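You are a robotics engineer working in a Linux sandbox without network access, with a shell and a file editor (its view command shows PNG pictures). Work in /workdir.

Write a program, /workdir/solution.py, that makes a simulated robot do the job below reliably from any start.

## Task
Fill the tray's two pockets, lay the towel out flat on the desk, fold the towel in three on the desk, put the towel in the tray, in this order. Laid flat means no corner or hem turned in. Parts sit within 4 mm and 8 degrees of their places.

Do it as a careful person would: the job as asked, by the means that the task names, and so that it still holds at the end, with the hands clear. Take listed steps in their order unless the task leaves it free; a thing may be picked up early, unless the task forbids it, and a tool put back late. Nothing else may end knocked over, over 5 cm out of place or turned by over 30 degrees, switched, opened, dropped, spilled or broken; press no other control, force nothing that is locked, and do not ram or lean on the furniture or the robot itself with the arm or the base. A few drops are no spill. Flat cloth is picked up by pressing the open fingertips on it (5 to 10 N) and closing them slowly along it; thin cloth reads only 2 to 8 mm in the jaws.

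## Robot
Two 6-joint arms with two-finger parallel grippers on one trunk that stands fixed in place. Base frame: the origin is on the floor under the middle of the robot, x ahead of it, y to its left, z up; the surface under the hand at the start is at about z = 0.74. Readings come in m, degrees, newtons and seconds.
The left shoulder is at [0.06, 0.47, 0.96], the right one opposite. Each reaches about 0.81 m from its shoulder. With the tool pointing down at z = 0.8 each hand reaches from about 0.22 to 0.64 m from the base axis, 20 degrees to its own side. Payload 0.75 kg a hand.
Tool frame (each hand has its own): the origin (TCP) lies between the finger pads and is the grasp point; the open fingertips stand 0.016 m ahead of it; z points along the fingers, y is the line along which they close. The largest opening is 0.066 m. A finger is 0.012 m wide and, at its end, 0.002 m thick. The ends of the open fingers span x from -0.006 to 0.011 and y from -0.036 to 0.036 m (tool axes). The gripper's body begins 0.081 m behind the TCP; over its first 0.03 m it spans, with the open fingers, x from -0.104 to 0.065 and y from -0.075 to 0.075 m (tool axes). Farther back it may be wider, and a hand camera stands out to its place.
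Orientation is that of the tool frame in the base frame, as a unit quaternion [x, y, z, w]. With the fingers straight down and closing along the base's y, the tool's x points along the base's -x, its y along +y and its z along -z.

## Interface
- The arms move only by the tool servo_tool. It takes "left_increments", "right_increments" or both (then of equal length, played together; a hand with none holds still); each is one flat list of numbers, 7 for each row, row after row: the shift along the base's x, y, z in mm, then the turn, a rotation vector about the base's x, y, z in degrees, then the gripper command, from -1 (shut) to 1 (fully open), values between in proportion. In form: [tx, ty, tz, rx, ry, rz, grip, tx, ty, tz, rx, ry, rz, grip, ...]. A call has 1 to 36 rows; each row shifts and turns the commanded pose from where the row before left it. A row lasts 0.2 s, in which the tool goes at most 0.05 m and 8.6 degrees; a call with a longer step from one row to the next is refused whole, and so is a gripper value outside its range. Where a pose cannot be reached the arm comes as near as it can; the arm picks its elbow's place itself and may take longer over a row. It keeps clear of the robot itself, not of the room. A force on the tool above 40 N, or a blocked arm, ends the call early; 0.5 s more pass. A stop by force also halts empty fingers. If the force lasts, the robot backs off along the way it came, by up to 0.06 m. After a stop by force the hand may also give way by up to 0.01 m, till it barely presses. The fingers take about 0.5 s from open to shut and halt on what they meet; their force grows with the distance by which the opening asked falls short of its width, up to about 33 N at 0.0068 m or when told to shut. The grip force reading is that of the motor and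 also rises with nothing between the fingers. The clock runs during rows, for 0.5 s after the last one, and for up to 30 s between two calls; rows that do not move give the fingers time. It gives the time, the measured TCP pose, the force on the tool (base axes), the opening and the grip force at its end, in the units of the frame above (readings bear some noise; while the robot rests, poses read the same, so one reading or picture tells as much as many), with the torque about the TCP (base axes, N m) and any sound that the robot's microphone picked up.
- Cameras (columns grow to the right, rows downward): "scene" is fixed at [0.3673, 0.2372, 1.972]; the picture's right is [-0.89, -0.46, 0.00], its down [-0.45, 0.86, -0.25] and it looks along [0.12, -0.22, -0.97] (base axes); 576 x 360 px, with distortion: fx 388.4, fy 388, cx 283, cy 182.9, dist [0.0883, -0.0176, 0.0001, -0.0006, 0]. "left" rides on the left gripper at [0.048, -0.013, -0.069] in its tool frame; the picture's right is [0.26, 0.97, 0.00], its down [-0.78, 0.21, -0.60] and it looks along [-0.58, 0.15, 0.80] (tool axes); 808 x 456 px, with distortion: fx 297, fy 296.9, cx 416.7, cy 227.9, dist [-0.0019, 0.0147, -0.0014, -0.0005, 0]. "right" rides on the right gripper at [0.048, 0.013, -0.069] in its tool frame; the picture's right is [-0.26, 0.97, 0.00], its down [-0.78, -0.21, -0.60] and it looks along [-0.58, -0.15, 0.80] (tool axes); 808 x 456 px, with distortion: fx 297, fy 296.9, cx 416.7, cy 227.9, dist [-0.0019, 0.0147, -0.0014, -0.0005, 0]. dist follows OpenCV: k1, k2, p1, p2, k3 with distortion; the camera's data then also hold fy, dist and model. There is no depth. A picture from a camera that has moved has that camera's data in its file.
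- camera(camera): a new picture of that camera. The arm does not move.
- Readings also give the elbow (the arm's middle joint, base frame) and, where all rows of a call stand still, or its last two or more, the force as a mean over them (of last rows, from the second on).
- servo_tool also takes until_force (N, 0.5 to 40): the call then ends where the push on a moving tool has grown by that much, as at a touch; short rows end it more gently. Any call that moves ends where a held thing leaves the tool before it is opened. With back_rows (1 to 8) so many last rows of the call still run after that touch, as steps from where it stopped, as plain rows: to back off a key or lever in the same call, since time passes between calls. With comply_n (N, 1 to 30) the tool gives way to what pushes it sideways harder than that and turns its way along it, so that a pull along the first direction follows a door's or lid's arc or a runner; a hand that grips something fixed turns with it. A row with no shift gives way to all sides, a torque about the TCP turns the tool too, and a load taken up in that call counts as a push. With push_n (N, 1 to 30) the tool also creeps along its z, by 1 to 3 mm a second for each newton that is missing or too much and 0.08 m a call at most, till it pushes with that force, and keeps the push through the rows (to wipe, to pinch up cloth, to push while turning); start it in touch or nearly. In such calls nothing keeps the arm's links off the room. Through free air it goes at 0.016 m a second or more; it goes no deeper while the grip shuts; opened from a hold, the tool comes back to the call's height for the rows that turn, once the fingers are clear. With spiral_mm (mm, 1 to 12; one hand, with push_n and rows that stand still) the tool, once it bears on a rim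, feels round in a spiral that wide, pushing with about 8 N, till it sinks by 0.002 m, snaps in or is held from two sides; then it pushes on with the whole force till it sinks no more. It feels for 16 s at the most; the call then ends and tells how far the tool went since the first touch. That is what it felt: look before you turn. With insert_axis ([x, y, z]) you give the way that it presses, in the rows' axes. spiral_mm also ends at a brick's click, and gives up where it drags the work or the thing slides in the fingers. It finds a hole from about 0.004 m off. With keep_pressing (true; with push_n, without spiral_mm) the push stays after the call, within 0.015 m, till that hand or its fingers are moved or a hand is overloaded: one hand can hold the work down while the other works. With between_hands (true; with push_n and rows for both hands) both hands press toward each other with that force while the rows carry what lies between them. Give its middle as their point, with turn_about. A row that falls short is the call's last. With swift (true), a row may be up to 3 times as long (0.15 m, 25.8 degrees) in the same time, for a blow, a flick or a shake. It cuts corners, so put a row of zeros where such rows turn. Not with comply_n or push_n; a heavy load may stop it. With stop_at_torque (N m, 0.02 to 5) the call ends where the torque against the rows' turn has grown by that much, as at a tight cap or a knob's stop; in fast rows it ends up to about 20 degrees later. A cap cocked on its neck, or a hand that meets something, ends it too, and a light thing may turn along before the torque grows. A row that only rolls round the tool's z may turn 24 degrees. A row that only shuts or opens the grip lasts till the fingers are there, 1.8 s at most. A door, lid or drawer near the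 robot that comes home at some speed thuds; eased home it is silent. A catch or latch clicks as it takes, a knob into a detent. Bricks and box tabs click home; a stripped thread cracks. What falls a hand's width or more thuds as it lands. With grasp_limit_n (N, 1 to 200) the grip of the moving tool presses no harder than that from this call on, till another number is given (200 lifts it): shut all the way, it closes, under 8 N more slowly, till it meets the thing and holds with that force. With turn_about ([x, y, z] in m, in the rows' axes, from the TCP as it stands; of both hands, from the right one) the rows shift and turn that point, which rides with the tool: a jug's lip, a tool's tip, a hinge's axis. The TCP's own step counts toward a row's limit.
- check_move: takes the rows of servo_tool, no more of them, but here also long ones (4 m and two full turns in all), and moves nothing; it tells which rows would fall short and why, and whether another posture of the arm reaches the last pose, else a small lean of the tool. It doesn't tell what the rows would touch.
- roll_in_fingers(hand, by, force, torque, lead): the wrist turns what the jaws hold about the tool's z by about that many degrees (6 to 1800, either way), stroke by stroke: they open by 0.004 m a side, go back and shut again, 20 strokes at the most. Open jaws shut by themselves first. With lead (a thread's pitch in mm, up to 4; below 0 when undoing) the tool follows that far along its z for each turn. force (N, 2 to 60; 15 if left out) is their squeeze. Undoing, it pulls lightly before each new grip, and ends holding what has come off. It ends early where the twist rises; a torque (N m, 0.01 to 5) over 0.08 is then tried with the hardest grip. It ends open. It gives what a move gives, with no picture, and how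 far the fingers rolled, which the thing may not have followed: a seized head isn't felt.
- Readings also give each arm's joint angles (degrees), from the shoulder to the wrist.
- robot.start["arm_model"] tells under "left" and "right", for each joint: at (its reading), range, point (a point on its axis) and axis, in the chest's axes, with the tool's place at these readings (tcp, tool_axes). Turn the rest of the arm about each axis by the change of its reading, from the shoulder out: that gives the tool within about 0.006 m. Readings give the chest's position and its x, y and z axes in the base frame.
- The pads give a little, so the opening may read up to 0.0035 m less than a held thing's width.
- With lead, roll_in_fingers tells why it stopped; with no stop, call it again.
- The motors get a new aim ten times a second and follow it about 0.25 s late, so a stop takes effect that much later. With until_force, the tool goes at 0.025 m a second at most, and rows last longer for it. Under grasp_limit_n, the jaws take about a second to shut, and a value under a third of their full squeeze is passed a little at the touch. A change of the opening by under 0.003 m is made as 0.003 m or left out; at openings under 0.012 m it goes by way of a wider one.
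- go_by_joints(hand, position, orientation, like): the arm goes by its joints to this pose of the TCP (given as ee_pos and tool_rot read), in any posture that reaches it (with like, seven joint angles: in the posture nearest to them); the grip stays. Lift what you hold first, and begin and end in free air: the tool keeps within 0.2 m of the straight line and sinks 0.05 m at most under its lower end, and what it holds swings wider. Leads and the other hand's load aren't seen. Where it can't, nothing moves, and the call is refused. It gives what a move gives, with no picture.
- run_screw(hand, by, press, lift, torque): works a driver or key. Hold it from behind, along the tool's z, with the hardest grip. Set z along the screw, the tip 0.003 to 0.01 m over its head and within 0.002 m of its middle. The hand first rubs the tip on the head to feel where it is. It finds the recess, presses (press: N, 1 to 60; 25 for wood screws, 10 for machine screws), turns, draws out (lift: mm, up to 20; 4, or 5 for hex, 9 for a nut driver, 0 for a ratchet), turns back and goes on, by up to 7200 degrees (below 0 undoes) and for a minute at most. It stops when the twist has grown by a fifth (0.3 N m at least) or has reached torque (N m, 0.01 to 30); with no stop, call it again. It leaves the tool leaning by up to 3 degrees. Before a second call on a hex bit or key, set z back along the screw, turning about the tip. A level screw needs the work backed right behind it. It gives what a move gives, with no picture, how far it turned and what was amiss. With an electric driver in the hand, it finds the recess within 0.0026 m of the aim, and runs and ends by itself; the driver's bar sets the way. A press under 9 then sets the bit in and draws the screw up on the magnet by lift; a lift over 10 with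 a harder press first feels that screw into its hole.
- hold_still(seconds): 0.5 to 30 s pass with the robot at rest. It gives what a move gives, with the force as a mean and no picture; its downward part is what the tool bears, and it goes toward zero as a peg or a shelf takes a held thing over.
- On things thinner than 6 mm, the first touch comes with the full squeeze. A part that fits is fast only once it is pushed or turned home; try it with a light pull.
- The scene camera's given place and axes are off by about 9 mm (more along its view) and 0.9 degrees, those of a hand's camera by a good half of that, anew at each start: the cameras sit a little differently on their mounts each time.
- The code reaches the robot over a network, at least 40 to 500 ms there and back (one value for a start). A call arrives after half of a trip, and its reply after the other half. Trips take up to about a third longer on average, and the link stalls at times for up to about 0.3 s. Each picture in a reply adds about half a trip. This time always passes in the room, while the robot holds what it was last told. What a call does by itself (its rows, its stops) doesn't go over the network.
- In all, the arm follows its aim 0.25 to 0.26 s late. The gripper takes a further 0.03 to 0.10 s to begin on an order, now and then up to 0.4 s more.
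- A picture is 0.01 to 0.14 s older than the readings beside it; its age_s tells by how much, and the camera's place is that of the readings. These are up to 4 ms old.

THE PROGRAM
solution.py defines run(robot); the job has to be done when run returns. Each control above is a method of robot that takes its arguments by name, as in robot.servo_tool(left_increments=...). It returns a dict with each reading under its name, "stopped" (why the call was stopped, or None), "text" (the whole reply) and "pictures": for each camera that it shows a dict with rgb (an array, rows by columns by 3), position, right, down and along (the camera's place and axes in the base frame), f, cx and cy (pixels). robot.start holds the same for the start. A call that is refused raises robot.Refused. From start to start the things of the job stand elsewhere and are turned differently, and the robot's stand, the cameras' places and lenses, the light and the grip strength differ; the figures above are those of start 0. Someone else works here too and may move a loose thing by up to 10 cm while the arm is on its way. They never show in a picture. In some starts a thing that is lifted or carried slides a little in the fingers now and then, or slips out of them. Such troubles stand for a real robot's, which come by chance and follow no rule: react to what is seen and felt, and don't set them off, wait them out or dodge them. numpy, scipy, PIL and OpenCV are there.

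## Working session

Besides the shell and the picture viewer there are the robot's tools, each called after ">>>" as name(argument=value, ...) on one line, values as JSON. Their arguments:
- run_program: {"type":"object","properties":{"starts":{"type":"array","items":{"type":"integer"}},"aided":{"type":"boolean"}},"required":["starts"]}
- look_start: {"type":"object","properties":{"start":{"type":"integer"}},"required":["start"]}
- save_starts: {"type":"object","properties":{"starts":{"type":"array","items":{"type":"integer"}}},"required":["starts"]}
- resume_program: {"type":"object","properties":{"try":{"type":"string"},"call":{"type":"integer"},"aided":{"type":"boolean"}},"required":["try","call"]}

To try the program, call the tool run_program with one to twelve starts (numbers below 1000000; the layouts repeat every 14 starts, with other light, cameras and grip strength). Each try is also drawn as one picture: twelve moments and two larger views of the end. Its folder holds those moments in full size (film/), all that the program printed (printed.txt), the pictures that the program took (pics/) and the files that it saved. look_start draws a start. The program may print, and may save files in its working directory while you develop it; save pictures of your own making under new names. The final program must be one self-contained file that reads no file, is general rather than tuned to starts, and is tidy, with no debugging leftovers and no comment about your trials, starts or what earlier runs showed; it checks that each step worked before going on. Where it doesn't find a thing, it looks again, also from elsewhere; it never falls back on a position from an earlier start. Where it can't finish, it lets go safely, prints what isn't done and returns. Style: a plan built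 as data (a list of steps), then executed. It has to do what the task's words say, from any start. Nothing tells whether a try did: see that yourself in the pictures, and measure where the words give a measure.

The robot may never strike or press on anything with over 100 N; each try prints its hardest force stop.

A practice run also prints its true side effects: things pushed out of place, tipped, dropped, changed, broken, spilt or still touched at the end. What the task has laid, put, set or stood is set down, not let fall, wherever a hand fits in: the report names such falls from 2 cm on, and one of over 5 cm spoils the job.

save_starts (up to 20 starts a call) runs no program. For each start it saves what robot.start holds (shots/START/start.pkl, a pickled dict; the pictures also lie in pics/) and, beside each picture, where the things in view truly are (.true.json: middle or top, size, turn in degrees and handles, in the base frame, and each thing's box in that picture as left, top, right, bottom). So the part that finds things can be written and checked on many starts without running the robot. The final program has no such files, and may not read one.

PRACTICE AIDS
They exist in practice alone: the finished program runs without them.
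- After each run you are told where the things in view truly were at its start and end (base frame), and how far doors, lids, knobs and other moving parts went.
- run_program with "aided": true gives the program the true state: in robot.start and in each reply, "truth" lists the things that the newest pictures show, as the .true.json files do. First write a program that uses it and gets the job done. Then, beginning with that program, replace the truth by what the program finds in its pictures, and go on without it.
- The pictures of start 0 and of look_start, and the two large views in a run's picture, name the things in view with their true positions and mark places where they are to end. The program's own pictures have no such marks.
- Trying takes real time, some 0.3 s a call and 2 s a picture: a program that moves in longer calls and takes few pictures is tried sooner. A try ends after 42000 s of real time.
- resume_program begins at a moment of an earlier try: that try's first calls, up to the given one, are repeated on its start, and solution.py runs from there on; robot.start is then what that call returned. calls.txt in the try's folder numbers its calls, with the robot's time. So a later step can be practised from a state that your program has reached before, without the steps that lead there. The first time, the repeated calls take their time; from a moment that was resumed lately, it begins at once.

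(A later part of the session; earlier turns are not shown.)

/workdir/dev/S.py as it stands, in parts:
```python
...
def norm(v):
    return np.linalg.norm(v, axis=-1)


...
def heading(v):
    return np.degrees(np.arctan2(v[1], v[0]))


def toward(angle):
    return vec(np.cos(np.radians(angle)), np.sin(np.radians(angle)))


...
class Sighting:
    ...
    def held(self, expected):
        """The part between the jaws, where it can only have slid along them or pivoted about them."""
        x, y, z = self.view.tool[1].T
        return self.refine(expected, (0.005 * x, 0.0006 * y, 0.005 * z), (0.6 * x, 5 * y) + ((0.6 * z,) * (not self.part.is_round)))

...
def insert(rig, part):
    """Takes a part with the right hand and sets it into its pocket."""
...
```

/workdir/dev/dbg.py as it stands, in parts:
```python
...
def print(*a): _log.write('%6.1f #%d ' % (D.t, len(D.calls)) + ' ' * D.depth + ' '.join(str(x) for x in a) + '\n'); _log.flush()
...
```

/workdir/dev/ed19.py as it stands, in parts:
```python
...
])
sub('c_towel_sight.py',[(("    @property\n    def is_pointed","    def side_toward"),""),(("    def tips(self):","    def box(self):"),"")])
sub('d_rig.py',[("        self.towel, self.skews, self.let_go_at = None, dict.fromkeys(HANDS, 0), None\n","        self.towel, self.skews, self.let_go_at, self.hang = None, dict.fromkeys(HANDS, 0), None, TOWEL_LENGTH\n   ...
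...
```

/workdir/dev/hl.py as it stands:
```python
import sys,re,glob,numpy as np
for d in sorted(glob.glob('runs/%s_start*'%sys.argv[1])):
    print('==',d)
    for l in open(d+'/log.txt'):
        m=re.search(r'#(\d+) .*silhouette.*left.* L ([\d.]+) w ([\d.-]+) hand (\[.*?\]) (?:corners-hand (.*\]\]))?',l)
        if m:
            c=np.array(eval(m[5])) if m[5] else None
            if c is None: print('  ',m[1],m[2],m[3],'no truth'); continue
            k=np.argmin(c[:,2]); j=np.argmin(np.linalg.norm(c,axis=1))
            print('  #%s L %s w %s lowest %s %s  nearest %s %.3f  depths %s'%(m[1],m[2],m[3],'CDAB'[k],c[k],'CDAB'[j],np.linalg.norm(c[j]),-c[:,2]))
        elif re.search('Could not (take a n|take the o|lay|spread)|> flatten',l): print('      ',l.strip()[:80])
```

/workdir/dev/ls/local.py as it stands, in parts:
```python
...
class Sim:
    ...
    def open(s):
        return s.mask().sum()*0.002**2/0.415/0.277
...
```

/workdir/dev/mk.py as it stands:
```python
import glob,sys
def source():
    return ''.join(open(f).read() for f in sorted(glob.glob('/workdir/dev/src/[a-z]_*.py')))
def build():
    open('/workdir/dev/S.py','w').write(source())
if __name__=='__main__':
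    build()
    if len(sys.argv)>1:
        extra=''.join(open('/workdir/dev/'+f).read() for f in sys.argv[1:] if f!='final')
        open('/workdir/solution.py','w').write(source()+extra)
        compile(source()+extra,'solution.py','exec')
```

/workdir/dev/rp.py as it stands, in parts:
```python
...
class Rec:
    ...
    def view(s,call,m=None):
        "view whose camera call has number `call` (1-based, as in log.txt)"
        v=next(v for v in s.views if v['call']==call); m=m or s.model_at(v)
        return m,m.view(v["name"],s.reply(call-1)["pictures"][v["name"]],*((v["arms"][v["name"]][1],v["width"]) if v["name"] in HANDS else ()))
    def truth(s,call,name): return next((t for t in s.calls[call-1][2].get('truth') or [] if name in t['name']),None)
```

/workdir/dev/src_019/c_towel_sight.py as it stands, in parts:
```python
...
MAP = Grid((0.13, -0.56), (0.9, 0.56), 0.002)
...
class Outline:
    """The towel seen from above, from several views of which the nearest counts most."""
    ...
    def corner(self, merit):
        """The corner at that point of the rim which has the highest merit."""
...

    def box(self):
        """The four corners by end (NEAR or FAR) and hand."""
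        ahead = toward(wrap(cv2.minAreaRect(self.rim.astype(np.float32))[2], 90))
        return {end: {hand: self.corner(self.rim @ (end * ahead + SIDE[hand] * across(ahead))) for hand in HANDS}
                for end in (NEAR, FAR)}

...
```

```bash
cd /workdir && cat dev/src/b_model.py
```

```text
# ---------------------------------------------------------------- the tray and the fingers

# In the tray's own frame x runs from the pocket block toward the towel's bay.
TRAY_HALF = vec(0.2, 0.1)
TRAY_WALL = 0.006
RIM_Z, BLOCK_Z, POCKET_EDGE_Z, TRAY_FLOOR_Z = 0.774, 0.7665, 0.7647, 0.745
BLOCK_END = -0.128
ROUND_POCKET, ROUND_POCKET_RADIUS = vec(-0.161, 0.048), 0.022
SLOT, SLOT_HALF = vec(-0.161, -0.038), vec(0.0152, 0.036)

# A finger's outline in the tool frame, from its outer root over its tip to its inner root,
# with y counted outward from the pad.
FINGER = np.array([[16.8, 16.2, -20.0], [9.6, 0.25, 15.5], [-0.2, -0.1, 14.7], [-12.4, 3.2, -20.0]]) / 1000

ON_DESK, ON_TRAY, ON_TOOL = range(3)


def edge(frame, start, end, light, count):
    """Samples of an edge: rows of (frame, point, point a little along, point a little to the light side)."""
    start, end = vec(*start), vec(*end)
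    points = start + np.linspace(0.04, 0.96, count)[:, None] * (end - start)
    return np.c_[np.full(count, frame), points, points + 1e-4 * unit(end - start), points + 1e-4 * vec(*light)]


def box_side(frame, centre, half, axis, sign, z, light, count):
    out = np.eye(2)[axis] * sign
    middle, along = centre + out * half, np.eye(2)[1 - axis] * half
    return edge(frame, (*(middle - along), z), (*(middle + along), z), (*(out * light), 0), count)


def tray_edges(eye):
    """The tray's edges between light and dark wood, as seen from a point of its own frame."""
    edges = []
    block = vec((BLOCK_END - TRAY_HALF[0] + TRAY_WALL) / 2, 0)
    block_half = vec(BLOCK_END - block[0], TRAY_HALF[1] - TRAY_WALL)
    close = norm(eye - vec(*block, BLOCK_Z)) < 0.5
    for axis in (0, 1):
        for sign in (-1, 1):
            outside = sign * eye[axis] > TRAY_HALF[axis]
            edges.append(box_side(ON_TRAY, 0, TRAY_HALF, axis, sign, DESK_Z if outside else RIM_Z, 1, 20 + 14 * axis))
            outside = sign * (eye[axis] - block[axis]) > block_half[axis]
            if (axis, sign) == (0, 1):
                edges.append(box_side(ON_TRAY, block, block_half, axis, sign, BLOCK_Z, -1, 20))
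            elif close:
                edges.append(box_side(ON_TRAY, block, block_half, axis, sign, RIM_Z if outside else BLOCK_Z,
                                      -1, 20 - 13 * axis))
            if close:
                edges.append(box_side(ON_TRAY, SLOT, SLOT_HALF, axis, sign, POCKET_EDGE_Z, 1, 10 - 5 * axis))
    for angle in range(0, 360 * int(close), 18):
        point = ROUND_POCKET + ROUND_POCKET_RADIUS * toward(angle)
        edges.append(edge(ON_TRAY, (*point, POCKET_EDGE_Z), (*(point + 1e-4 * toward(angle + 90)), POCKET_EDGE_Z),
                          (*toward(angle), 0), 1))
    return np.concatenate(edges)


def finger_outlines(width):
    return [(FINGER + vec(0, width / 2, 0)) * vec(1, sign, 1) for sign in (-1, 1)]


def finger_edges(width):
    edges = []
    for sign, (root, outer, inner, heel) in zip((-1, 1), finger_outlines(width)):
        edges += [edge(ON_TOOL, outer, root, (1, 0, 0), 12), edge(ON_TOOL, outer, inner, (0, 0, 1), 5),
                  edge(ON_TOOL, inner, heel, (-1, -sign, 0), 12)]
    return np.concatenate(edges)


# ---------------------------------------------------------------- calibration

DESK_COLOUR = vec(200, 155, 85)


def wood_lightness(rgb):
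    return np.log(np.maximum(rgb[..., 0] + rgb[..., 1] - 1.5 * rgb[..., 2], 0) + 15)


@dataclass
class View:
    """A picture, white-balanced, with the calibrated camera and tool pose that belong to it."""
    name: str
    rgb: np.ndarray
    raw: Camera
    joints: np.ndarray
    width: float
    camera: Camera = None
    tool: tuple = None
    hidden: np.ndarray = None


class Model:
    """Estimates the errors of arms and cameras and the places of desk and tray from edges in pictures.

    An arm has six joint offsets, a shift, and a turn and a shift of its camera's mount. The
    last six numbers of the state are the small errors of one picture alone.
    """
    ARM = [0.6, 0.3, 0.3, 2.5, 2.5, 2.5] + [0.008] * 3 + [0.6] * 3 + [0.005] * 3
    SPREADS = {'left': ARM, 'right': ARM, 'scene': [0.7] * 3 + [0.007] * 3, 'desk': [0.015, 0.015, 0.002, 0.002],
               'tray': [0.01, 0.01, 2.0], 'picture': [0.12] * 3 + [0.0004] * 3}

    def __init__(self, start):
        ends = np.cumsum([len(s) for s in self.SPREADS.values()])
        self.part = {name: np.arange(end - len(s), end) for (name, s), end in zip(self.SPREADS.items(), ends)}
        self.scale = np.concatenate(list(self.SPREADS.values()))
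        self.state = np.zeros(len(self.scale))
        self.cov = np.diag(self.scale ** 2)
        self.gain = {}
        self.random = np.random.default_rng(0)
        self.mount = {}
        for hand in HANDS:
            camera, axes = Camera.of(start['pictures'][hand]), quaternion_axes(start[hand + '_tool_rot'])
            self.mount[hand] = (axes.T @ (camera.place - start[hand + '_ee_pos']), axes.T @ camera.axes)

    @property
    def desk(self):
        """The near right and the far left corner of the desk's top."""
        middle, half = self.state[self.part['desk']].reshape(2, 2)
        return np.array([middle - half, middle + half])

    @property
    def tray(self):
        """The x, y and yaw of the tray's middle."""
        return self.state[self.part['tray']]

    def from_tray(self, xy):
        return self.tray[:2] + np.asarray(xy) @ turn(0, 0, self.tray[2])[:2, :2].T

    def to_tray(self, xy):
        return (np.asarray(xy)[..., :2] - self.tray[:2]) @ turn(0, 0, self.tray[2])[:2, :2]

    def on_desk(self, xy, margin=0.0):
        xy = np.asarray(xy)[..., :2]
        return np.all((xy > self.desk[0] + margin) & (xy < self.desk[1] - margin), axis=-1)

    def over_tray(self, xy, margin=0.0):
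        return np.all(np.abs(self.to_tray(xy)) < TRAY_HALF + margin, axis=-1)

    def assume(self, name, values):
        """Takes a fresh rough estimate of one part and forgets what was known of it."""
        index = self.part[name]
        self.state[index] = values
        self.cov[index, :] = self.cov[:, index] = 0
        self.cov[index, index] = self.scale[index] ** 2

    def tool(self, hand, joints, state=None):
        """Where the tool truly is when the joints read so."""
        errors = (self.state if state is None else state)[self.part[hand]]
        point, axes = forward(hand, joints + errors[:6])
        return point + errors[6:9], axes

    def joints(self, hand, pose):
        """What the joints read when the tool truly has this pose."""
        errors = self.state[self.part[hand]]
        return inverse(hand, pose[:3] - errors[6:9], axes_of(pose)) - errors[:6]

    def wrist_span(self, hand, pose):
        """How far the arm has to stretch from shoulder to wrist for a pose."""
        shoulder = SHOULDER[hand] + self.state[self.part[hand]][6:9]
        return norm(pose[:3] - WRIST_TO_TCP * axes_of(pose)[:, 2] - shoulder)

    def view(self, name, picture, joints=None, width=0.0):
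        rgb = picture['rgb'].astype(np.float32)
        view = View(name, rgb, Camera.of(picture), joints, width)
        self.locate(view, self.state)
        if name not in self.gain:
            colours, seen = from_above(view, Grid((0.3, -0.45), (0.7, 0.45), 0.01), DESK_Z)
            colours = colours[seen]
            warm = colours[colours[:, 0] > np.median(colours[:, 0])]
            self.gain[name] = (DESK_COLOUR / np.median(warm, axis=0)).astype(np.float32)
        rgb *= self.gain[name]
        return view

    def poses(self, view, state):
        if view.name not in HANDS:
            errors = state[self.part['scene']]
            return view.raw.at(view.raw.place + errors[3:], view.raw.axes @ turn(*errors[:3])), None
        errors, own = state[self.part[view.name]], state[self.part['picture']]
        point, axes = self.tool(view.name, view.joints, state)
        point, axes = point + own[3:], axes @ turn(*own[:3])
        place, mount = self.mount[view.name]
        return view.raw.at(point + axes @ (place + errors[12:]), axes @ mount @ turn(*errors[9:12])), (point, axes)

    def locate(self, view, state):
        view.camera, view.tool = self.poses(view, state)
        view.hidden = np.zeros(view.rgb.shape[:2], np.uint8)
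        if view.tool is not None:
            for outline in finger_outlines(view.width):
                root, outer, inner, heel = view.camera.project(view.tool[0] + outline @ view.tool[1].T)
                shape = [outer + 2000 * unit(root - outer), outer, inner, inner + 2000 * unit(heel - inner)]
                cv2.fillPoly(view.hidden, [np.round(shape).astype(np.int32)], 1)
            view.hidden = cv2.dilate(view.hidden, np.ones((7, 7), np.uint8))

    def pixels(self, view, edges, state, columns=slice(1, 4)):
        camera, tool = self.poses(view, state)
        points = edges[:, columns].copy()
        desk, tray = state[self.part['desk']], state[self.part['tray']]
        on = edges[:, 0] == ON_DESK
        points[on, :2] = desk[:2] + (2 * points[on, :2] - 1) * desk[2:]
        on = edges[:, 0] == ON_TRAY
        points[on] = points[on] @ turn(0, 0, tray[2]).T + vec(*tray[:2], 0)
        if tool is not None:
            on = edges[:, 0] == ON_TOOL
            points[on] = points[on] @ tool[1].T + tool[0]
        return camera.project(points)

    def room_edges(self, eye):
        """The edges of the tray and those of the desk that neither tray nor platform hides."""
        edges = [tray_edges(vec(*self.to_tray(eye), eye[2]))]
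        low, span = self.desk[0], self.desk[1] - self.desk[0]
        for axis in (0, 1):
            for sign in (-1, 1):
                bound = self.desk[int(sign > 0), axis]
                if sign * (eye[axis] - bound) < 0 and (axis == 1 or bound > PLATFORM_END + 0.02):
                    side = box_side(ON_DESK, 0.5, 0.5, axis, sign, DESK_Z, -1, 56 - 20 * axis)
                    points = np.c_[low + side[:, 1:3] * span, side[:, 3]]
                    sight = points + (eye - points) * (RIM_Z - DESK_Z) / (eye[2] - DESK_Z)
                    edges.append(side[~self.over_tray(sight, 0.006)])
        return np.concatenate(edges)

    def fit_fingers(self, view):
        return self.fit(view, finger_edges(view.width), view.rgb[..., 0] + 15, lambda: 0 * view.hidden)

    def fit_room(self, view, covered=0):
        self.locate(view, self.state)
        return self.fit(view, self.room_edges(view.camera.place), np.exp(wood_lightness(view.rgb)),
                        lambda: view.hidden | covered)

    def fit(self, view, edges, image, blocked):
        """Matches known edges in a picture and refines the whole state; False if they do not fit."""
        edges = edges[view.camera.shows(self.pixels(view, edges, self.state), 4)]
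        if len(edges) < 20:
            return False
        image = cv2.GaussianBlur(image, (0, 0), 0.7)
        free = np.concatenate([self.part[name] for name in (view.name, 'desk', 'tray', 'picture')])
        state, information = self.state.copy(), np.linalg.inv(self.cov)
        for radius in (None, 6.0, 3.0, 2.0) if view.name in HANDS else (3.0, 2.0, 2.0):
            pixels = self.pixels(view, edges, state)
            normal = unit(self.pixels(view, edges, state, slice(4, 7)) - pixels)[:, ::-1] * vec(-1, 1)
            normal *= np.sign(np.sum((self.pixels(view, edges, state, slice(7, 10)) - pixels) * normal, 1))[:, None]
            slope = np.zeros((len(edges), len(state)))
            for k in free:
                step = np.eye(len(state))[k] * self.scale[k] * 1e-3
                slope[:, k] = np.sum((self.pixels(view, edges, state + step) - pixels) * normal, 1) / step[k]
            offsets = np.arange(-(radius or 70) - 2, (radius or 70) + 2.1, 0.5)
            contrast = step_response(image, pixels, normal, offsets, blocked())
            if radius is None:
                state += self.search(contrast, offsets, slope)
            else:
                found, shifts = strongest(contrast[:, 4:-4], offsets[4:-4])
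                change = np.zeros(len(state))
                for _ in range(5):
                    misses = shifts - slope @ change
                    weights = 0.7 * found / (1 + (misses / (0.35 * radius)) ** 2)
                    updated = information + slope.T @ (slope * weights[:, None])
                    change = np.linalg.solve(updated, slope.T @ (weights * shifts) - information @ (state - self.state))
                state += change
            self.locate(view, state)
        usable = view.camera.shows(pixels) & (sample(blocked(), pixels[None])[0] == 0)
        matches = np.sum(usable & found & (np.abs(misses) < 1))
        if matches < max(15, 0.55 * usable.sum()):
            self.locate(view, self.state)
            return False
        self.state, self.cov = state, np.linalg.inv(updated)
        self.assume('picture', 0.0)
        return True

    def search(self, contrast, offsets, slope):
        """The change of state, within what is still uncertain, that brings most samples onto edges."""
        root = np.linalg.cholesky(self.cov)
        directions = np.linalg.svd(slope @ root, full_matrices=False)[2][:12]
        effect = slope @ root @ directions.T
        mean, cov, rows = np.zeros(len(directions)), np.eye(len(directions)), np.arange(len(slope))
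        for blur in (8, 8, 6, 5, 4, 3, 2, 1.5):
            merit = np.clip(ndimage.gaussian_filter1d(contrast, 2 * blur, axis=1) * 5 * blur, 0, 0.4)
            draws = mean + self.random.standard_normal((1200, len(mean))) @ np.linalg.cholesky(cov).T
            columns = np.clip(np.round(2 * (draws @ effect.T - offsets[0])).astype(int), 0, len(offsets) - 1)
            best = draws[np.argsort(0.15 * np.sum(draws ** 2, 1) - merit[rows, columns].sum(1))[:60]]
            mean, cov = best.mean(0), 1.5 * np.cov(best.T) + 1e-6 * np.eye(len(mean))
        return root @ directions.T @ mean


def step_response(image, pixels, normal, offsets, blocked=None):
    """How fast an image brightens along each normal, as a share of its lighter side per half pixel."""
    line = pixels[:, None] + offsets[:, None] * normal[:, None]
    along = (normal[:, ::-1] * vec(-1, 1))[:, None]
    profile = np.mean([sample(image, line + k * along, np.nan) for k in (-2, 0, 2)], 0)
    level = ndimage.maximum_filter1d(np.nan_to_num(profile, nan=1.0), 25, axis=1)
    response = np.nan_to_num(np.gradient(profile, axis=1)) / level
    if blocked is not None:
        response[sample(blocked, line) > 0] = 0
    return response


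def strongest(response, offsets, least=0.015):
    """For each row, whether it has a clear peak, and the peak's offset."""
    rows, peak = np.arange(len(response)), response.argmax(1)
    inner = np.clip(peak, 1, len(offsets) - 2)
    before, top, after = (response[rows, inner + k] for k in (-1, 0, 1))
    fraction = np.clip(0.5 * (before - after) / np.minimum(before - 2 * top + after, -1e-9), -0.5, 0.5)
    return (peak == inner) & (top > least) & (before > 0) & (after > 0), offsets[inner] + fraction * (offsets[1] - offsets[0])


ROOM = Grid((0.1, -0.66), (0.96, 0.66), 0.004)


def from_above(view, grid, z):
    """A picture laid onto a level, and where it truly shows that level."""
    pixels = view.camera.project(grid.points(z))
    return sample(view.rgb, pixels), view.camera.shows(pixels) & (sample(view.hidden, pixels) == 0)


def largest_patch(mask):
    labels, count = ndimage.label(mask)
    return labels == 1 + np.argmax(np.bincount(labels.ravel(), minlength=2)[1:]) if count else mask


def rough_tray(view):
    """The x, y and yaw at which the tray's pattern of dark and light wood fits best, or None."""
    rgb, seen = from_above(view, ROOM, BLOCK_Z)
    seen &= rgb[..., 2] < rgb[..., 0] + 15
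    light = seen * np.clip((wood_lightness(rgb) - wood_lightness(DESK_COLOUR) + 0.3) / 0.25, -1, 1)
    patch = Grid((-0.26, -0.26), (0.261, 0.261), ROOM.cell)
    best = (0.0, None)
    for yaw in range(-180, 180, 3):
        own = patch.xy @ turn(0, 0, yaw)[:2, :2]
        whole, inside, around = (np.all(np.abs(own) < TRAY_HALF + k, -1) for k in (0, -TRAY_WALL, 0.025))
        pockets = (norm(own - ROUND_POCKET) < ROUND_POCKET_RADIUS) | np.all(np.abs(own - SLOT) < SLOT_HALF, -1)
        block = inside & (own[..., 0] < BLOCK_END)
        areas = ((whole & ~block, -0.35), (pockets, -0.15), (block & ~pockets, 0.2), (around & ~whole, 0.3))
        pattern = sum(weight * area / area.sum() for area, weight in areas)
        score = cv2.filter2D(light.astype(np.float32), -1, pattern, borderType=cv2.BORDER_CONSTANT)
        if score.max() > best[0]:
            best = (score.max(), vec(*ROOM.xy.reshape(-1, 2)[score.argmax()], yaw))
    return best[1] if best[0] > 0.36 else None


def rough_desk(view, ignored):
    """The middle and half size of the desk, placed so that the light wood ends most clearly along its sides."""
    rgb, seen = from_above(view, ROOM, DESK_Z)
    usable = ndimage.binary_erosion(seen, iterations=4) & ~ignored
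    middles = []
    for axis, values in enumerate((ROOM.xs, ROOM.ys)):
        rise = ndimage.gaussian_filter(wood_lightness(rgb), 1.5, order=(1 - axis, axis))
        band = usable & (np.abs(ROOM.xy[..., 1 - axis] - (0.0, 0.5)[axis]) < (0.4, 0.22)[axis])
        profile = np.sum(np.clip(rise, -0.06, 0.06) * band, 1 - axis) / (band.sum(1 - axis) + 10)
        first, last = (np.interp(values + sign * DESK_HALF[axis], values, profile, 0, 0) for sign in (-1, 1))
        middles.append(values[np.argmax((axis == 1) * first - last)])
    return vec(*middles, *DESK_HALF)
```

```bash
cd /workdir && cat dev/rp.py; cat dev/pc.py; cat dev/om2.py; python3 dev/hl.py 019 | cut -c1-170 | head -120
```

```text
# replay helpers: recorded calls + pictures of a run
import pickle,glob,json,cv2,numpy as np,sys,os,copy
sys.path.insert(0,'/workdir/dev')
import mk; mk.build()
from S import *
import S
np.set_printoptions(precision=3,suppress=True,linewidth=200)
class Rec:
    def __init__(s,run):
        s.dir='/workdir/runs/'+run; L=pickle.load(open(s.dir+'/log.pkl','rb')); s.calls=L['calls']; s.views=L['views']
        files=sorted(glob.glob(s.dir+'/pics/*.png'),key=lambda f:int(os.path.basename(f).split('_')[0]))
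        s.start=dict(L['start']); s.start['pictures']={}
        for f in files[:3]:
            n=f[:-4].split('_')[-1]; p=json.load(open(f[:-4]+'.json')); p['rgb']=cv2.imread(f)[...,::-1]; s.start['pictures'][n]=p
        s.files=dict(zip([k for k,c in enumerate(s.calls) if c[0]=='camera'],files[3:])); s.k=0
    class Refused(Exception): pass
    def reply(s,k):
        r=dict(s.calls[k][2])
        if k in s.files:
            n=s.calls[k][1]['camera']; assert n in s.files[k]
            r['pictures']={n:dict(r['pictures'][n],rgb=cv2.imread(s.files[k])[...,::-1])}
        return r
    def next(s,name):
        assert s.calls[s.k][0]==name,(s.k,name); s.k+=1; return s.reply(s.k-1)
    def servo_tool(s,**k): return s.next('servo_tool')
    def camera(s,**k): return s.next('camera')
    def hold_still(s,**k): return s.next('hold_still')
    def model_at(s,v):
        m=Model(s.start); m.state=v['state'].copy(); m.cov=v['cov'].astype(float); m.cov=(m.cov+m.cov.T)/2+1e-11*np.eye(len(m.cov)); m.gain=dict(v['gain']); return m
    def view(s,call,m=None):
        "view whose camera call has number `call` (1-based, as in log.txt)"
        v=next(v for v in s.views if v['call']==call); m=m or s.model_at(v)
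        return m,m.view(v["name"],s.reply(call-1)["pictures"][v["name"]],*((v["arms"][v["name"]][1],v["width"]) if v["name"] in HANDS else ()))
    def truth(s,call,name): return next((t for t in s.calls[call-1][2].get('truth') or [] if name in t['name']),None)
# pc.py run cols scale calls... : pictures by call number (log.txt numbering); run may change inline as @run
import sys,pickle,glob,os,cv2,numpy as np
args=sys.argv[1:]; run=args[0]; cols=int(args[1]); sc=float(args[2]); ims=[]
def files(run):
    d='/workdir/runs/'+run; L=pickle.load(open(d+'/log.pkl','rb'))
    fs=sorted(glob.glob(d+'/pics/*.png'),key=lambda f:int(os.path.basename(f).split('_')[0]))
    return dict(zip([k+1 for k,c in enumerate(L['calls']) if c[0]=='camera'],fs[3:]))
F=files(run)
for a in args[3:]:
    if a[0]=='@': run=a[1:]; F=files(run); continue
    for k in ([int(a)] if '-' not in a else [k for k in F if int(a.split('-')[0])<=k<=int(a.split('-')[1])]):
        im=cv2.resize(cv2.imread(F[k]),(int(808*sc),int(456*sc))); cv2.putText(im,'%s #%d %s'%(run[-7:],k,F[k].split('_')[-1][:-4]),(3,14),0,0.5,(0,255,255),1); ims.append(im)
while len(ims)%cols: ims.append(ims[0]*0)
cv2.imwrite('/workdir/dev/v.png',np.vstack([np.hstack(ims[i:i+cols]) for i in range(0,len(ims),cols)]))
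# om2.py cols files...: montage of top-down pictures
import sys,glob,cv2,numpy as np,os
cols=int(sys.argv[1]); ims=[]; os.system('rm -f /workdir/dev/v.png'); sys.argv=sys.argv[:2]+[f for f in sys.argv[2:] if os.path.exists(f)]
for f in sys.argv[2:]:
    im=cv2.imread(f)[:350,110:520]; im=im[::-1,::-1].copy()
    cv2.putText(im,f.split('start')[-1][:-4].replace('/o',' '),(3,14),0,0.5,(0,255,255),1); ims.append(im)
while len(ims)%cols: ims.append(ims[0]*0)
cv2.imwrite('/workdir/dev/v.png',np.vstack([np.hstack(ims[i:i+cols]) for i in range(0,len(ims),cols)]))
== runs/019_start81
  #110 L 0.444 w 3.8 lowest C [-0.077 -0.024 -0.447]  nearest A 0.033  depths [0.447 0.334 0.01  0.212]
       274.7 #135 > flatten
== runs/019_start82
  #108 L 0.384 w 4.0 lowest C [-0.091 -0.07  -0.44 ]  nearest A 0.028  depths [0.44  0.353 0.019 0.219]
  #129 L 0.418 w 4.3 lowest A [ 0.052 -0.091 -0.409]  nearest C 0.030  depths [0.02  0.204 0.409 0.319]
  #150 L 0.408 w 6.8 lowest C [ 0.058 -0.106 -0.4  ]  nearest A 0.037  depths [0.4   0.287 0.023 0.177]
  #171 L 0.362 w 5.8 lowest C [-0.044  0.004 -0.367]  nearest B 0.112  depths [0.367 0.336 0.104 0.108]
  #192 L 0.372 w 6.8 lowest B [-0.063 -0.001 -0.374]  nearest D 0.011  depths [0.126 0.005 0.318 0.374]
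  #213 L 0.448 w 3.6 lowest D [ 0.06  -0.069 -0.439]  nearest B 0.027  depths [0.33  0.439 0.229 0.013]
       501.2 #230 Could not take a neighbouring corner: the towel offers no hold where 
  #269 L 0.444 w 3.6 lowest A [ 0.004 -0.082 -0.435]  nearest C 0.042  depths [0.035 0.242 0.435 0.32 ]
       634.8 #294 > flatten
== runs/019_start83
  #111 L 0.318 w 5.3 lowest C [ 0.     0.023 -0.322]  nearest A 0.177  depths [0.322 0.203 0.175 0.303]
  #132 L 0.474 w 4.3 lowest A [-0.059 -0.098 -0.446]  nearest C 0.033  depths [0.008 0.213 0.446 0.349]
       326.0 #157 > flatten
== runs/019_start84
  #113 L 0.336 w 5.5 lowest C [ 0.052 -0.025 -0.367]  nearest A 0.096  depths [0.367 0.282 0.038 0.22 ]
  #134 L 0.412 w 4.4 lowest A [ 0.021 -0.036 -0.433]  nearest C 0.030  depths [0.019 0.172 0.433 0.348]
  #155 L 0.476 w 4.0 lowest C [-0.014 -0.017 -0.474]  nearest A 0.030  depths [0.474 0.361 0.002 0.247]
       335.7 #172 Could not take a neighbouring corner: the towel offers no hold where 
  #211 L 0.436 w 6.4 lowest C [-0.053 -0.024 -0.431]  nearest A 0.035  depths [0.431 0.336 0.002 0.212]
       456.4 #237 > flatten
== runs/019_start85
  #105 L 0.482 w 3.3 lowest C [-0.039 -0.094 -0.451]  nearest A 0.027  depths [0.451 0.343 0.009 0.229]
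       247.7 #130 > flatten
== runs/019_start87
  #119 L 0.390 w 3.9 lowest C [-0.056 -0.047 -0.418]  nearest A 0.046  depths [0.418 0.317 0.008 0.217]
  #140 L 0.452 w 6.4 lowest A [-0.026 -0.135 -0.393]  nearest C 0.033  depths [0.025 0.195 0.393 0.271]
       325.4 #169 > flatten
       488.7 #255 Could not lay the towel into the tray: the towel does not lie neatly 
  #305 L 0.328 w 4.8 lowest D [-0.102  0.04  -0.363]  nearest B 0.042  depths [0.334 0.363 0.068 0.024]
  #326 L 0.396 w 7.8 lowest B [-0.05  -0.08  -0.412]  nearest D 0.025  depths [ 0.129 -0.     0.322  0.412]
  #347 L 0.380 w 4.8 lowest D [ 0.089 -0.065 -0.381]  nearest B 0.040  depths [0.29  0.381 0.162 0.031]
  #368 L 0.180 w 8.1 lowest B [ 0.031 -0.108 -0.224]  nearest C 0.120  depths [0.112 0.202 0.172 0.224]
== runs/019_start88
  #115 L 0.380 w 3.6 lowest C [-0.088  0.014 -0.412]  nearest A 0.035  depths [0.412 0.319 0.017 0.195]
  #136 L 0.428 w 6.3 lowest A [-0.058 -0.052 -0.447]  nearest C 0.033  depths [0.015 0.183 0.447 0.358]
  #157 L 0.470 w 4.2 lowest C [-0.032 -0.044 -0.455]  nearest A 0.032  depths [ 0.455  0.362 -0.002  0.226]
       332.7 #182 > flatten
== runs/019_start89
  #99 L 0.416 w 6.6 lowest C [-0.078 -0.053 -0.454]  nearest A 0.042  depths [0.454 0.344 0.024 0.217]
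  #121 L 0.444 w 3.8 lowest A [ 0.052 -0.051 -0.44 ]  nearest C 0.028  depths [0.012 0.219 0.44  0.357]
       246.3 #138 Could not take a neighbouring corner: the towel offers no hold where 
  #156 L 0.292 w 7.0 lowest A [-0.038 -0.005 -0.297]  nearest D 0.050  depths [0.211 0.041 0.297 0.148]
  #177 L 0.426 w 4.2 lowest C [-0.052 -0.072 -0.443]  nearest A 0.020  depths [0.443 0.356 0.007 0.215]
  #198 L 0.380 w 5.9 lowest A [-0.081 -0.07  -0.396]  nearest C 0.023  depths [0.004 0.149 0.396 0.289]
  #219 L 0.374 w 7.7 lowest A [-0.01   0.018 -0.386]  nearest C 0.109  depths [0.05  0.171 0.386 0.311]
  #240 L 0.452 w 4.2 lowest C [ 0.052 -0.06  -0.44 ]  nearest A 0.022  depths [0.44  0.346 0.011 0.224]
       520.7 #265 > flatten
       663.6 #351 Could not lay the towel into the tray: the towel does not lie neatly 
== runs/019_start93
  #108 L 0.336 w 4.4 lowest C [-0.101 -0.067 -0.393]  nearest A 0.063  depths [0.393 0.307 0.008 0.199]
  #129 L 0.440 w 4.4 lowest A [ 0.071 -0.052 -0.436]  nearest C 0.039  depths [0.008 0.216 0.436 0.342]
       311.1 #154 > flatten
== runs/019_start94
  #108 L 0.414 w 6.3 lowest C [-0.061 -0.    -0.453]  nearest A 0.045  depths [0.453 0.361 0.017 0.215]
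  #130 L 0.442 w 2.4 lowest A [-0.028 -0.022 -0.438]  nearest C 0.119  depths [0.07  0.113 0.438 0.434]
       267.1 #147 Could not take a neighbouring corner: the towel offers no hold where 
  #174 L 0.336 w 7.3 lowest A [-0.094 -0.003 -0.347]  nearest C 0.090  depths [0.051 0.145 0.347 0.343]
  #196 L 0.378 w 3.8 lowest D [ 0.083 -0.096 -0.33 ]  nearest A 0.028  depths [0.325 0.33  0.01  0.228]
  #218 L 0.430 w 7.3 lowest A [-0.01  -0.119 -0.392]  nearest C 0.003  depths [-0.002  0.22   0.392  0.298]
       434.2 #235 Could not take a neighbouring corner: the towel offers no hold where 
  #253 L 0.384 w 3.8 lowest B [ 0.014 -0.009 -0.386]  nearest D 0.095  depths [0.253 0.078 0.299 0.386]
  #274 L 0.450 w 4.2 lowest D [ 0.067 -0.038 -0.442]  nearest B 0.037  depths [0.332 0.442 0.221 0.018]
       570.4 #299 > flatten
== runs/019_start97
  #109 L 0.306 w 3.3 lowest C [ 0.036 -0.007 -0.315]  nearest A 0.181  depths [0.315 0.195 0.172 0.296]
  #130 L 0.462 w 3.7 lowest A [-0.021 -0.096 -0.433]  nearest C 0.032  depths [-0.001  0.203  0.433  0.349]
       320.4 #147 Could not take a neighbouring corner: the towel offers no hold where 
  #165 L 0.318 w 6.3 lowest A [-0.066 -0.03  -0.323]  nearest D 0.056  depths [0.178 0.034 0.323 0.163]
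  #200 L 0.438 w 2.6 lowest C [-0.064 -0.046 -0.433]  nearest A 0.036  depths [0.433 0.308 0.008 0.169]
       491.4 #218 Could not take a neighbouring corner: the towel offers no hold where 
  #257 L 0.402 w 4.1 lowest C [-0.106 -0.04  -0.416]  nearest A 0.070  depths [0.416 0.388 0.016 0.141]
  #278 L 0.424 w 7.8 lowest A [ 0.062 -0.091 -0.411]  nearest C 0.050  depths [0.01  0.178 0.411 0.333]
  #299 L 0.450 w 4.4 lowest C [-0.012 -0.045 -0.419]  nearest A 0.032  depths [0.419 0.352 0.025 0.182]
       710.1 #316 Could not take a neighbouring corner: the towel offers no hold where 
  #334 L 0.390 w 3.3 lowest D [-0.114 -0.026 -0.419]  nearest B 0.069  depths [0.344 0.419 0.207 0.032]
== runs/019_start98
  #109 L 0.382 w 3.0 lowest C [ 0.033 -0.057 -0.384]  nearest A 0.113  depths [0.384 0.281 0.036 0.228]
  #130 L 0.436 w 4.3 lowest A [ 0.059 -0.019 -0.434]  nearest C 0.032  depths [0.007 0.196 0.434 0.35 ]
       306.7 #146 Could not take a neighbouring corner: the towel offers no hold where 
  #164 L 0.348 w 3.8 lowest A [-0.005  0.015 -0.35 ]  nearest D 0.052  depths [0.194 0.039 0.35  0.214]
  #186 L 0.420 w 5.1 lowest C [-0.055 -0.031 -0.414]  nearest A 0.059  depths [0.414 0.376 0.042 0.051]
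  #240 L 0.248 w 3.2 lowest B [ 0.069 -0.034 -0.259]  nearest A 0.025  depths [0.016 0.09  0.005 0.259]
  #261 L 0.458 w 3.5 lowest D [-0.018 -0.034 -0.459]  nearest B 0.026  depths [ 0.335  0.459  0.249 -0.001]
       618.7 #279 Could not take a neighbouring corner: the towel offers no hold where 
```

```bash
cd /workdir && cat > /tmp/ed1.py <<'EOF'
import sys; sys.path.insert(0,'dev'); from sub import sub
sub('c_towel_sight.py',[('''    def box(self):
''','''    def tips(self, merit, apart):
        """The corners at all points of the rim that have the highest merit within some distance, the best first."""
        peaks = np.flatnonzero(merit == ndimage.maximum_filter1d(merit, 2 * round(apart / MAP.cell) + 1, mode='wrap'))
        return [self.corner(np.arange(len(merit)) == peak) for peak in peaks[np.argsort(-merit[peaks])]]

    def box(self):
''')])
EOF
python3 /tmp/ed1.py && cat > dev/t50.py <<'EOF'
from rp import *
import re
ims=[]
for d in sorted(glob.glob('/workdir/runs/019_start*')):
    R=Rec(os.path.basename(d))
    vs=[v for v in R.views if v['stack'][-1:]==['take_neighbour']]
    for a,b in zip(vs,vs[1:]):
        if a['name']=='right' and b['name']=='scene' and b['call']==a['call']+1:
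            m,va=R.view(a['call']); m,vb=R.view(b['call'],m)
            o=Outline(m,[va,vb]); held=a['arms']['left'][0]
            t=R.truth(b['call'],'towel'); C=np.array(t['own_corners'])
            k=np.argmin(norm(C[:,:2]-held[:2])); nb={0:1,1:0,2:3,3:2}[k]
            tips=[tip for tip in o.tips(o.rim@toward(165),0.02) if tip.point[0]<held[0]-0.08 and tip.inward[0]>-0.2]
            c=min(tips,key=lambda tip:norm(tip.point-held[:2]),default=None)
            print(d[-2:],b['call'],'held',held[:2],'true',C[nb],'found',c and (c.point,round(c.angle),round(1000*c.bluntness),round(heading(c.inward)),round(norm(c.point-held[:2]),3)),'err',c and round(norm(c.point-C[nb,:2]),3),len(tips))
            f=glob.glob(d+'/o%03d_*.png'%b['call']); ims+=f
print(' '.join(ims),file=open('/tmp/ims.txt','w'))
EOF
cd dev && python3 t50.py && cd .. && python3 dev/om2.py 6 $(cat /tmp/ims.txt) && python3 -c "
import cv2; im=cv2.imread('/workdir/dev/v.png'); cv2.imwrite('/workdir/dev/v.png',cv2.resize(im,None,fx=0.75,fy=0.75,interpolation=cv2.INTER_AREA))"
```

```text
81 127 held [0.62  0.138] true [0.421 0.064 0.75 ] found (array([0.428, 0.061]), 91, 5, -24, np.float64(0.206)) err 0.008 2
82 230 held [0.62  0.132] true [ 0.494 -0.045  0.748] found (array([ 0.449, -0.004]), 170, 3, -15, np.float64(0.219)) err 0.061 2
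82 286 held [0.62  0.125] true [0.403 0.048 0.745] found (array([0.411, 0.054]), 89, 5, -14, np.float64(0.221)) err 0.009 2
83 149 held [0.65  0.138] true [0.453 0.054 0.743] found (array([0.456, 0.055]), 93, 3, -23, np.float64(0.21)) err 0.003 2
84 172 held [0.653 0.132] true [ 0.493 -0.049  0.744] found (array([ 0.501, -0.046]), 166, 3, 4, np.float64(0.235)) err 0.008 2
84 228 held [0.653 0.106] true [0.495 0.027 0.743] found (array([0.502, 0.028]), 126, 1, -12, np.float64(0.17)) err 0.007 3
85 122 held [0.62  0.138] true [0.448 0.013 0.752] found (array([0.446, 0.016]), 91, 8, -18, np.float64(0.212)) err 0.004 2
87 157 held [0.62  0.106] true [0.47  0.027 0.749] found (array([0.473, 0.029]), 95, 2, -26, np.float64(0.166)) err 0.003 2
88 174 held [0.62  0.138] true [0.416 0.042 0.743] found (array([0.424, 0.033]), 91, 4, -17, np.float64(0.222)) err 0.012 2
89 138 held [0.62  0.138] true [0.439 0.011 0.743] found (array([0.446, 0.018]), 150, 1, -6, np.float64(0.211)) err 0.01 2
89 257 held [0.62  0.137] true [0.422 0.038 0.743] found (array([0.428, 0.042]), 91, 3, -18, np.float64(0.214)) err 0.007 2
93 146 held [0.62  0.138] true [0.429 0.041 0.743] found (array([0.432, 0.044]), 91, 4, -19, np.float64(0.21)) err 0.005 2
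94 147 held [0.62  0.138] true [0.666 0.035 0.754] found (array([0.531, 0.103]), 142, 1, -25, np.float64(0.096)) err 0.151 2
94 235 held [0.62 0.12] true [0.44  0.076 0.754] found (array([0.44 , 0.077]), 87, 8, -33, np.float64(0.185)) err 0.001 2
94 291 held [0.62  0.121] true [ 0.454 -0.001  0.743] found (array([ 0.454, -0.001]), 90, 4, -12, np.float64(0.206)) err 0.001 2
97 147 held [0.65  0.137] true [0.476 0.06  0.744] found (array([0.48 , 0.056]), 93, 3, -20, np.float64(0.188)) err 0.006 2
97 218 held [0.65  0.138] true [0.503 0.052 0.75 ] found (array([0.51 , 0.052]), 92, 5, -18, np.float64(0.164)) err 0.007 2
97 316 held [0.65  0.113] true [0.516 0.119 0.75 ] found (array([0.518, 0.109]), 94, 4, -41, np.float64(0.132)) err 0.01 1
98 146 held [0.654 0.138] true [0.467 0.062 0.744] found (array([0.476, 0.06 ]), 91, 4, -24, np.float64(0.194)) err 0.009 2
98 279 held [0.654 0.119] true [ 0.488 -0.024  0.743] found (array([ 0.498, -0.023]), 171, 2, -12, np.float64(0.211)) err 0.01 2
```

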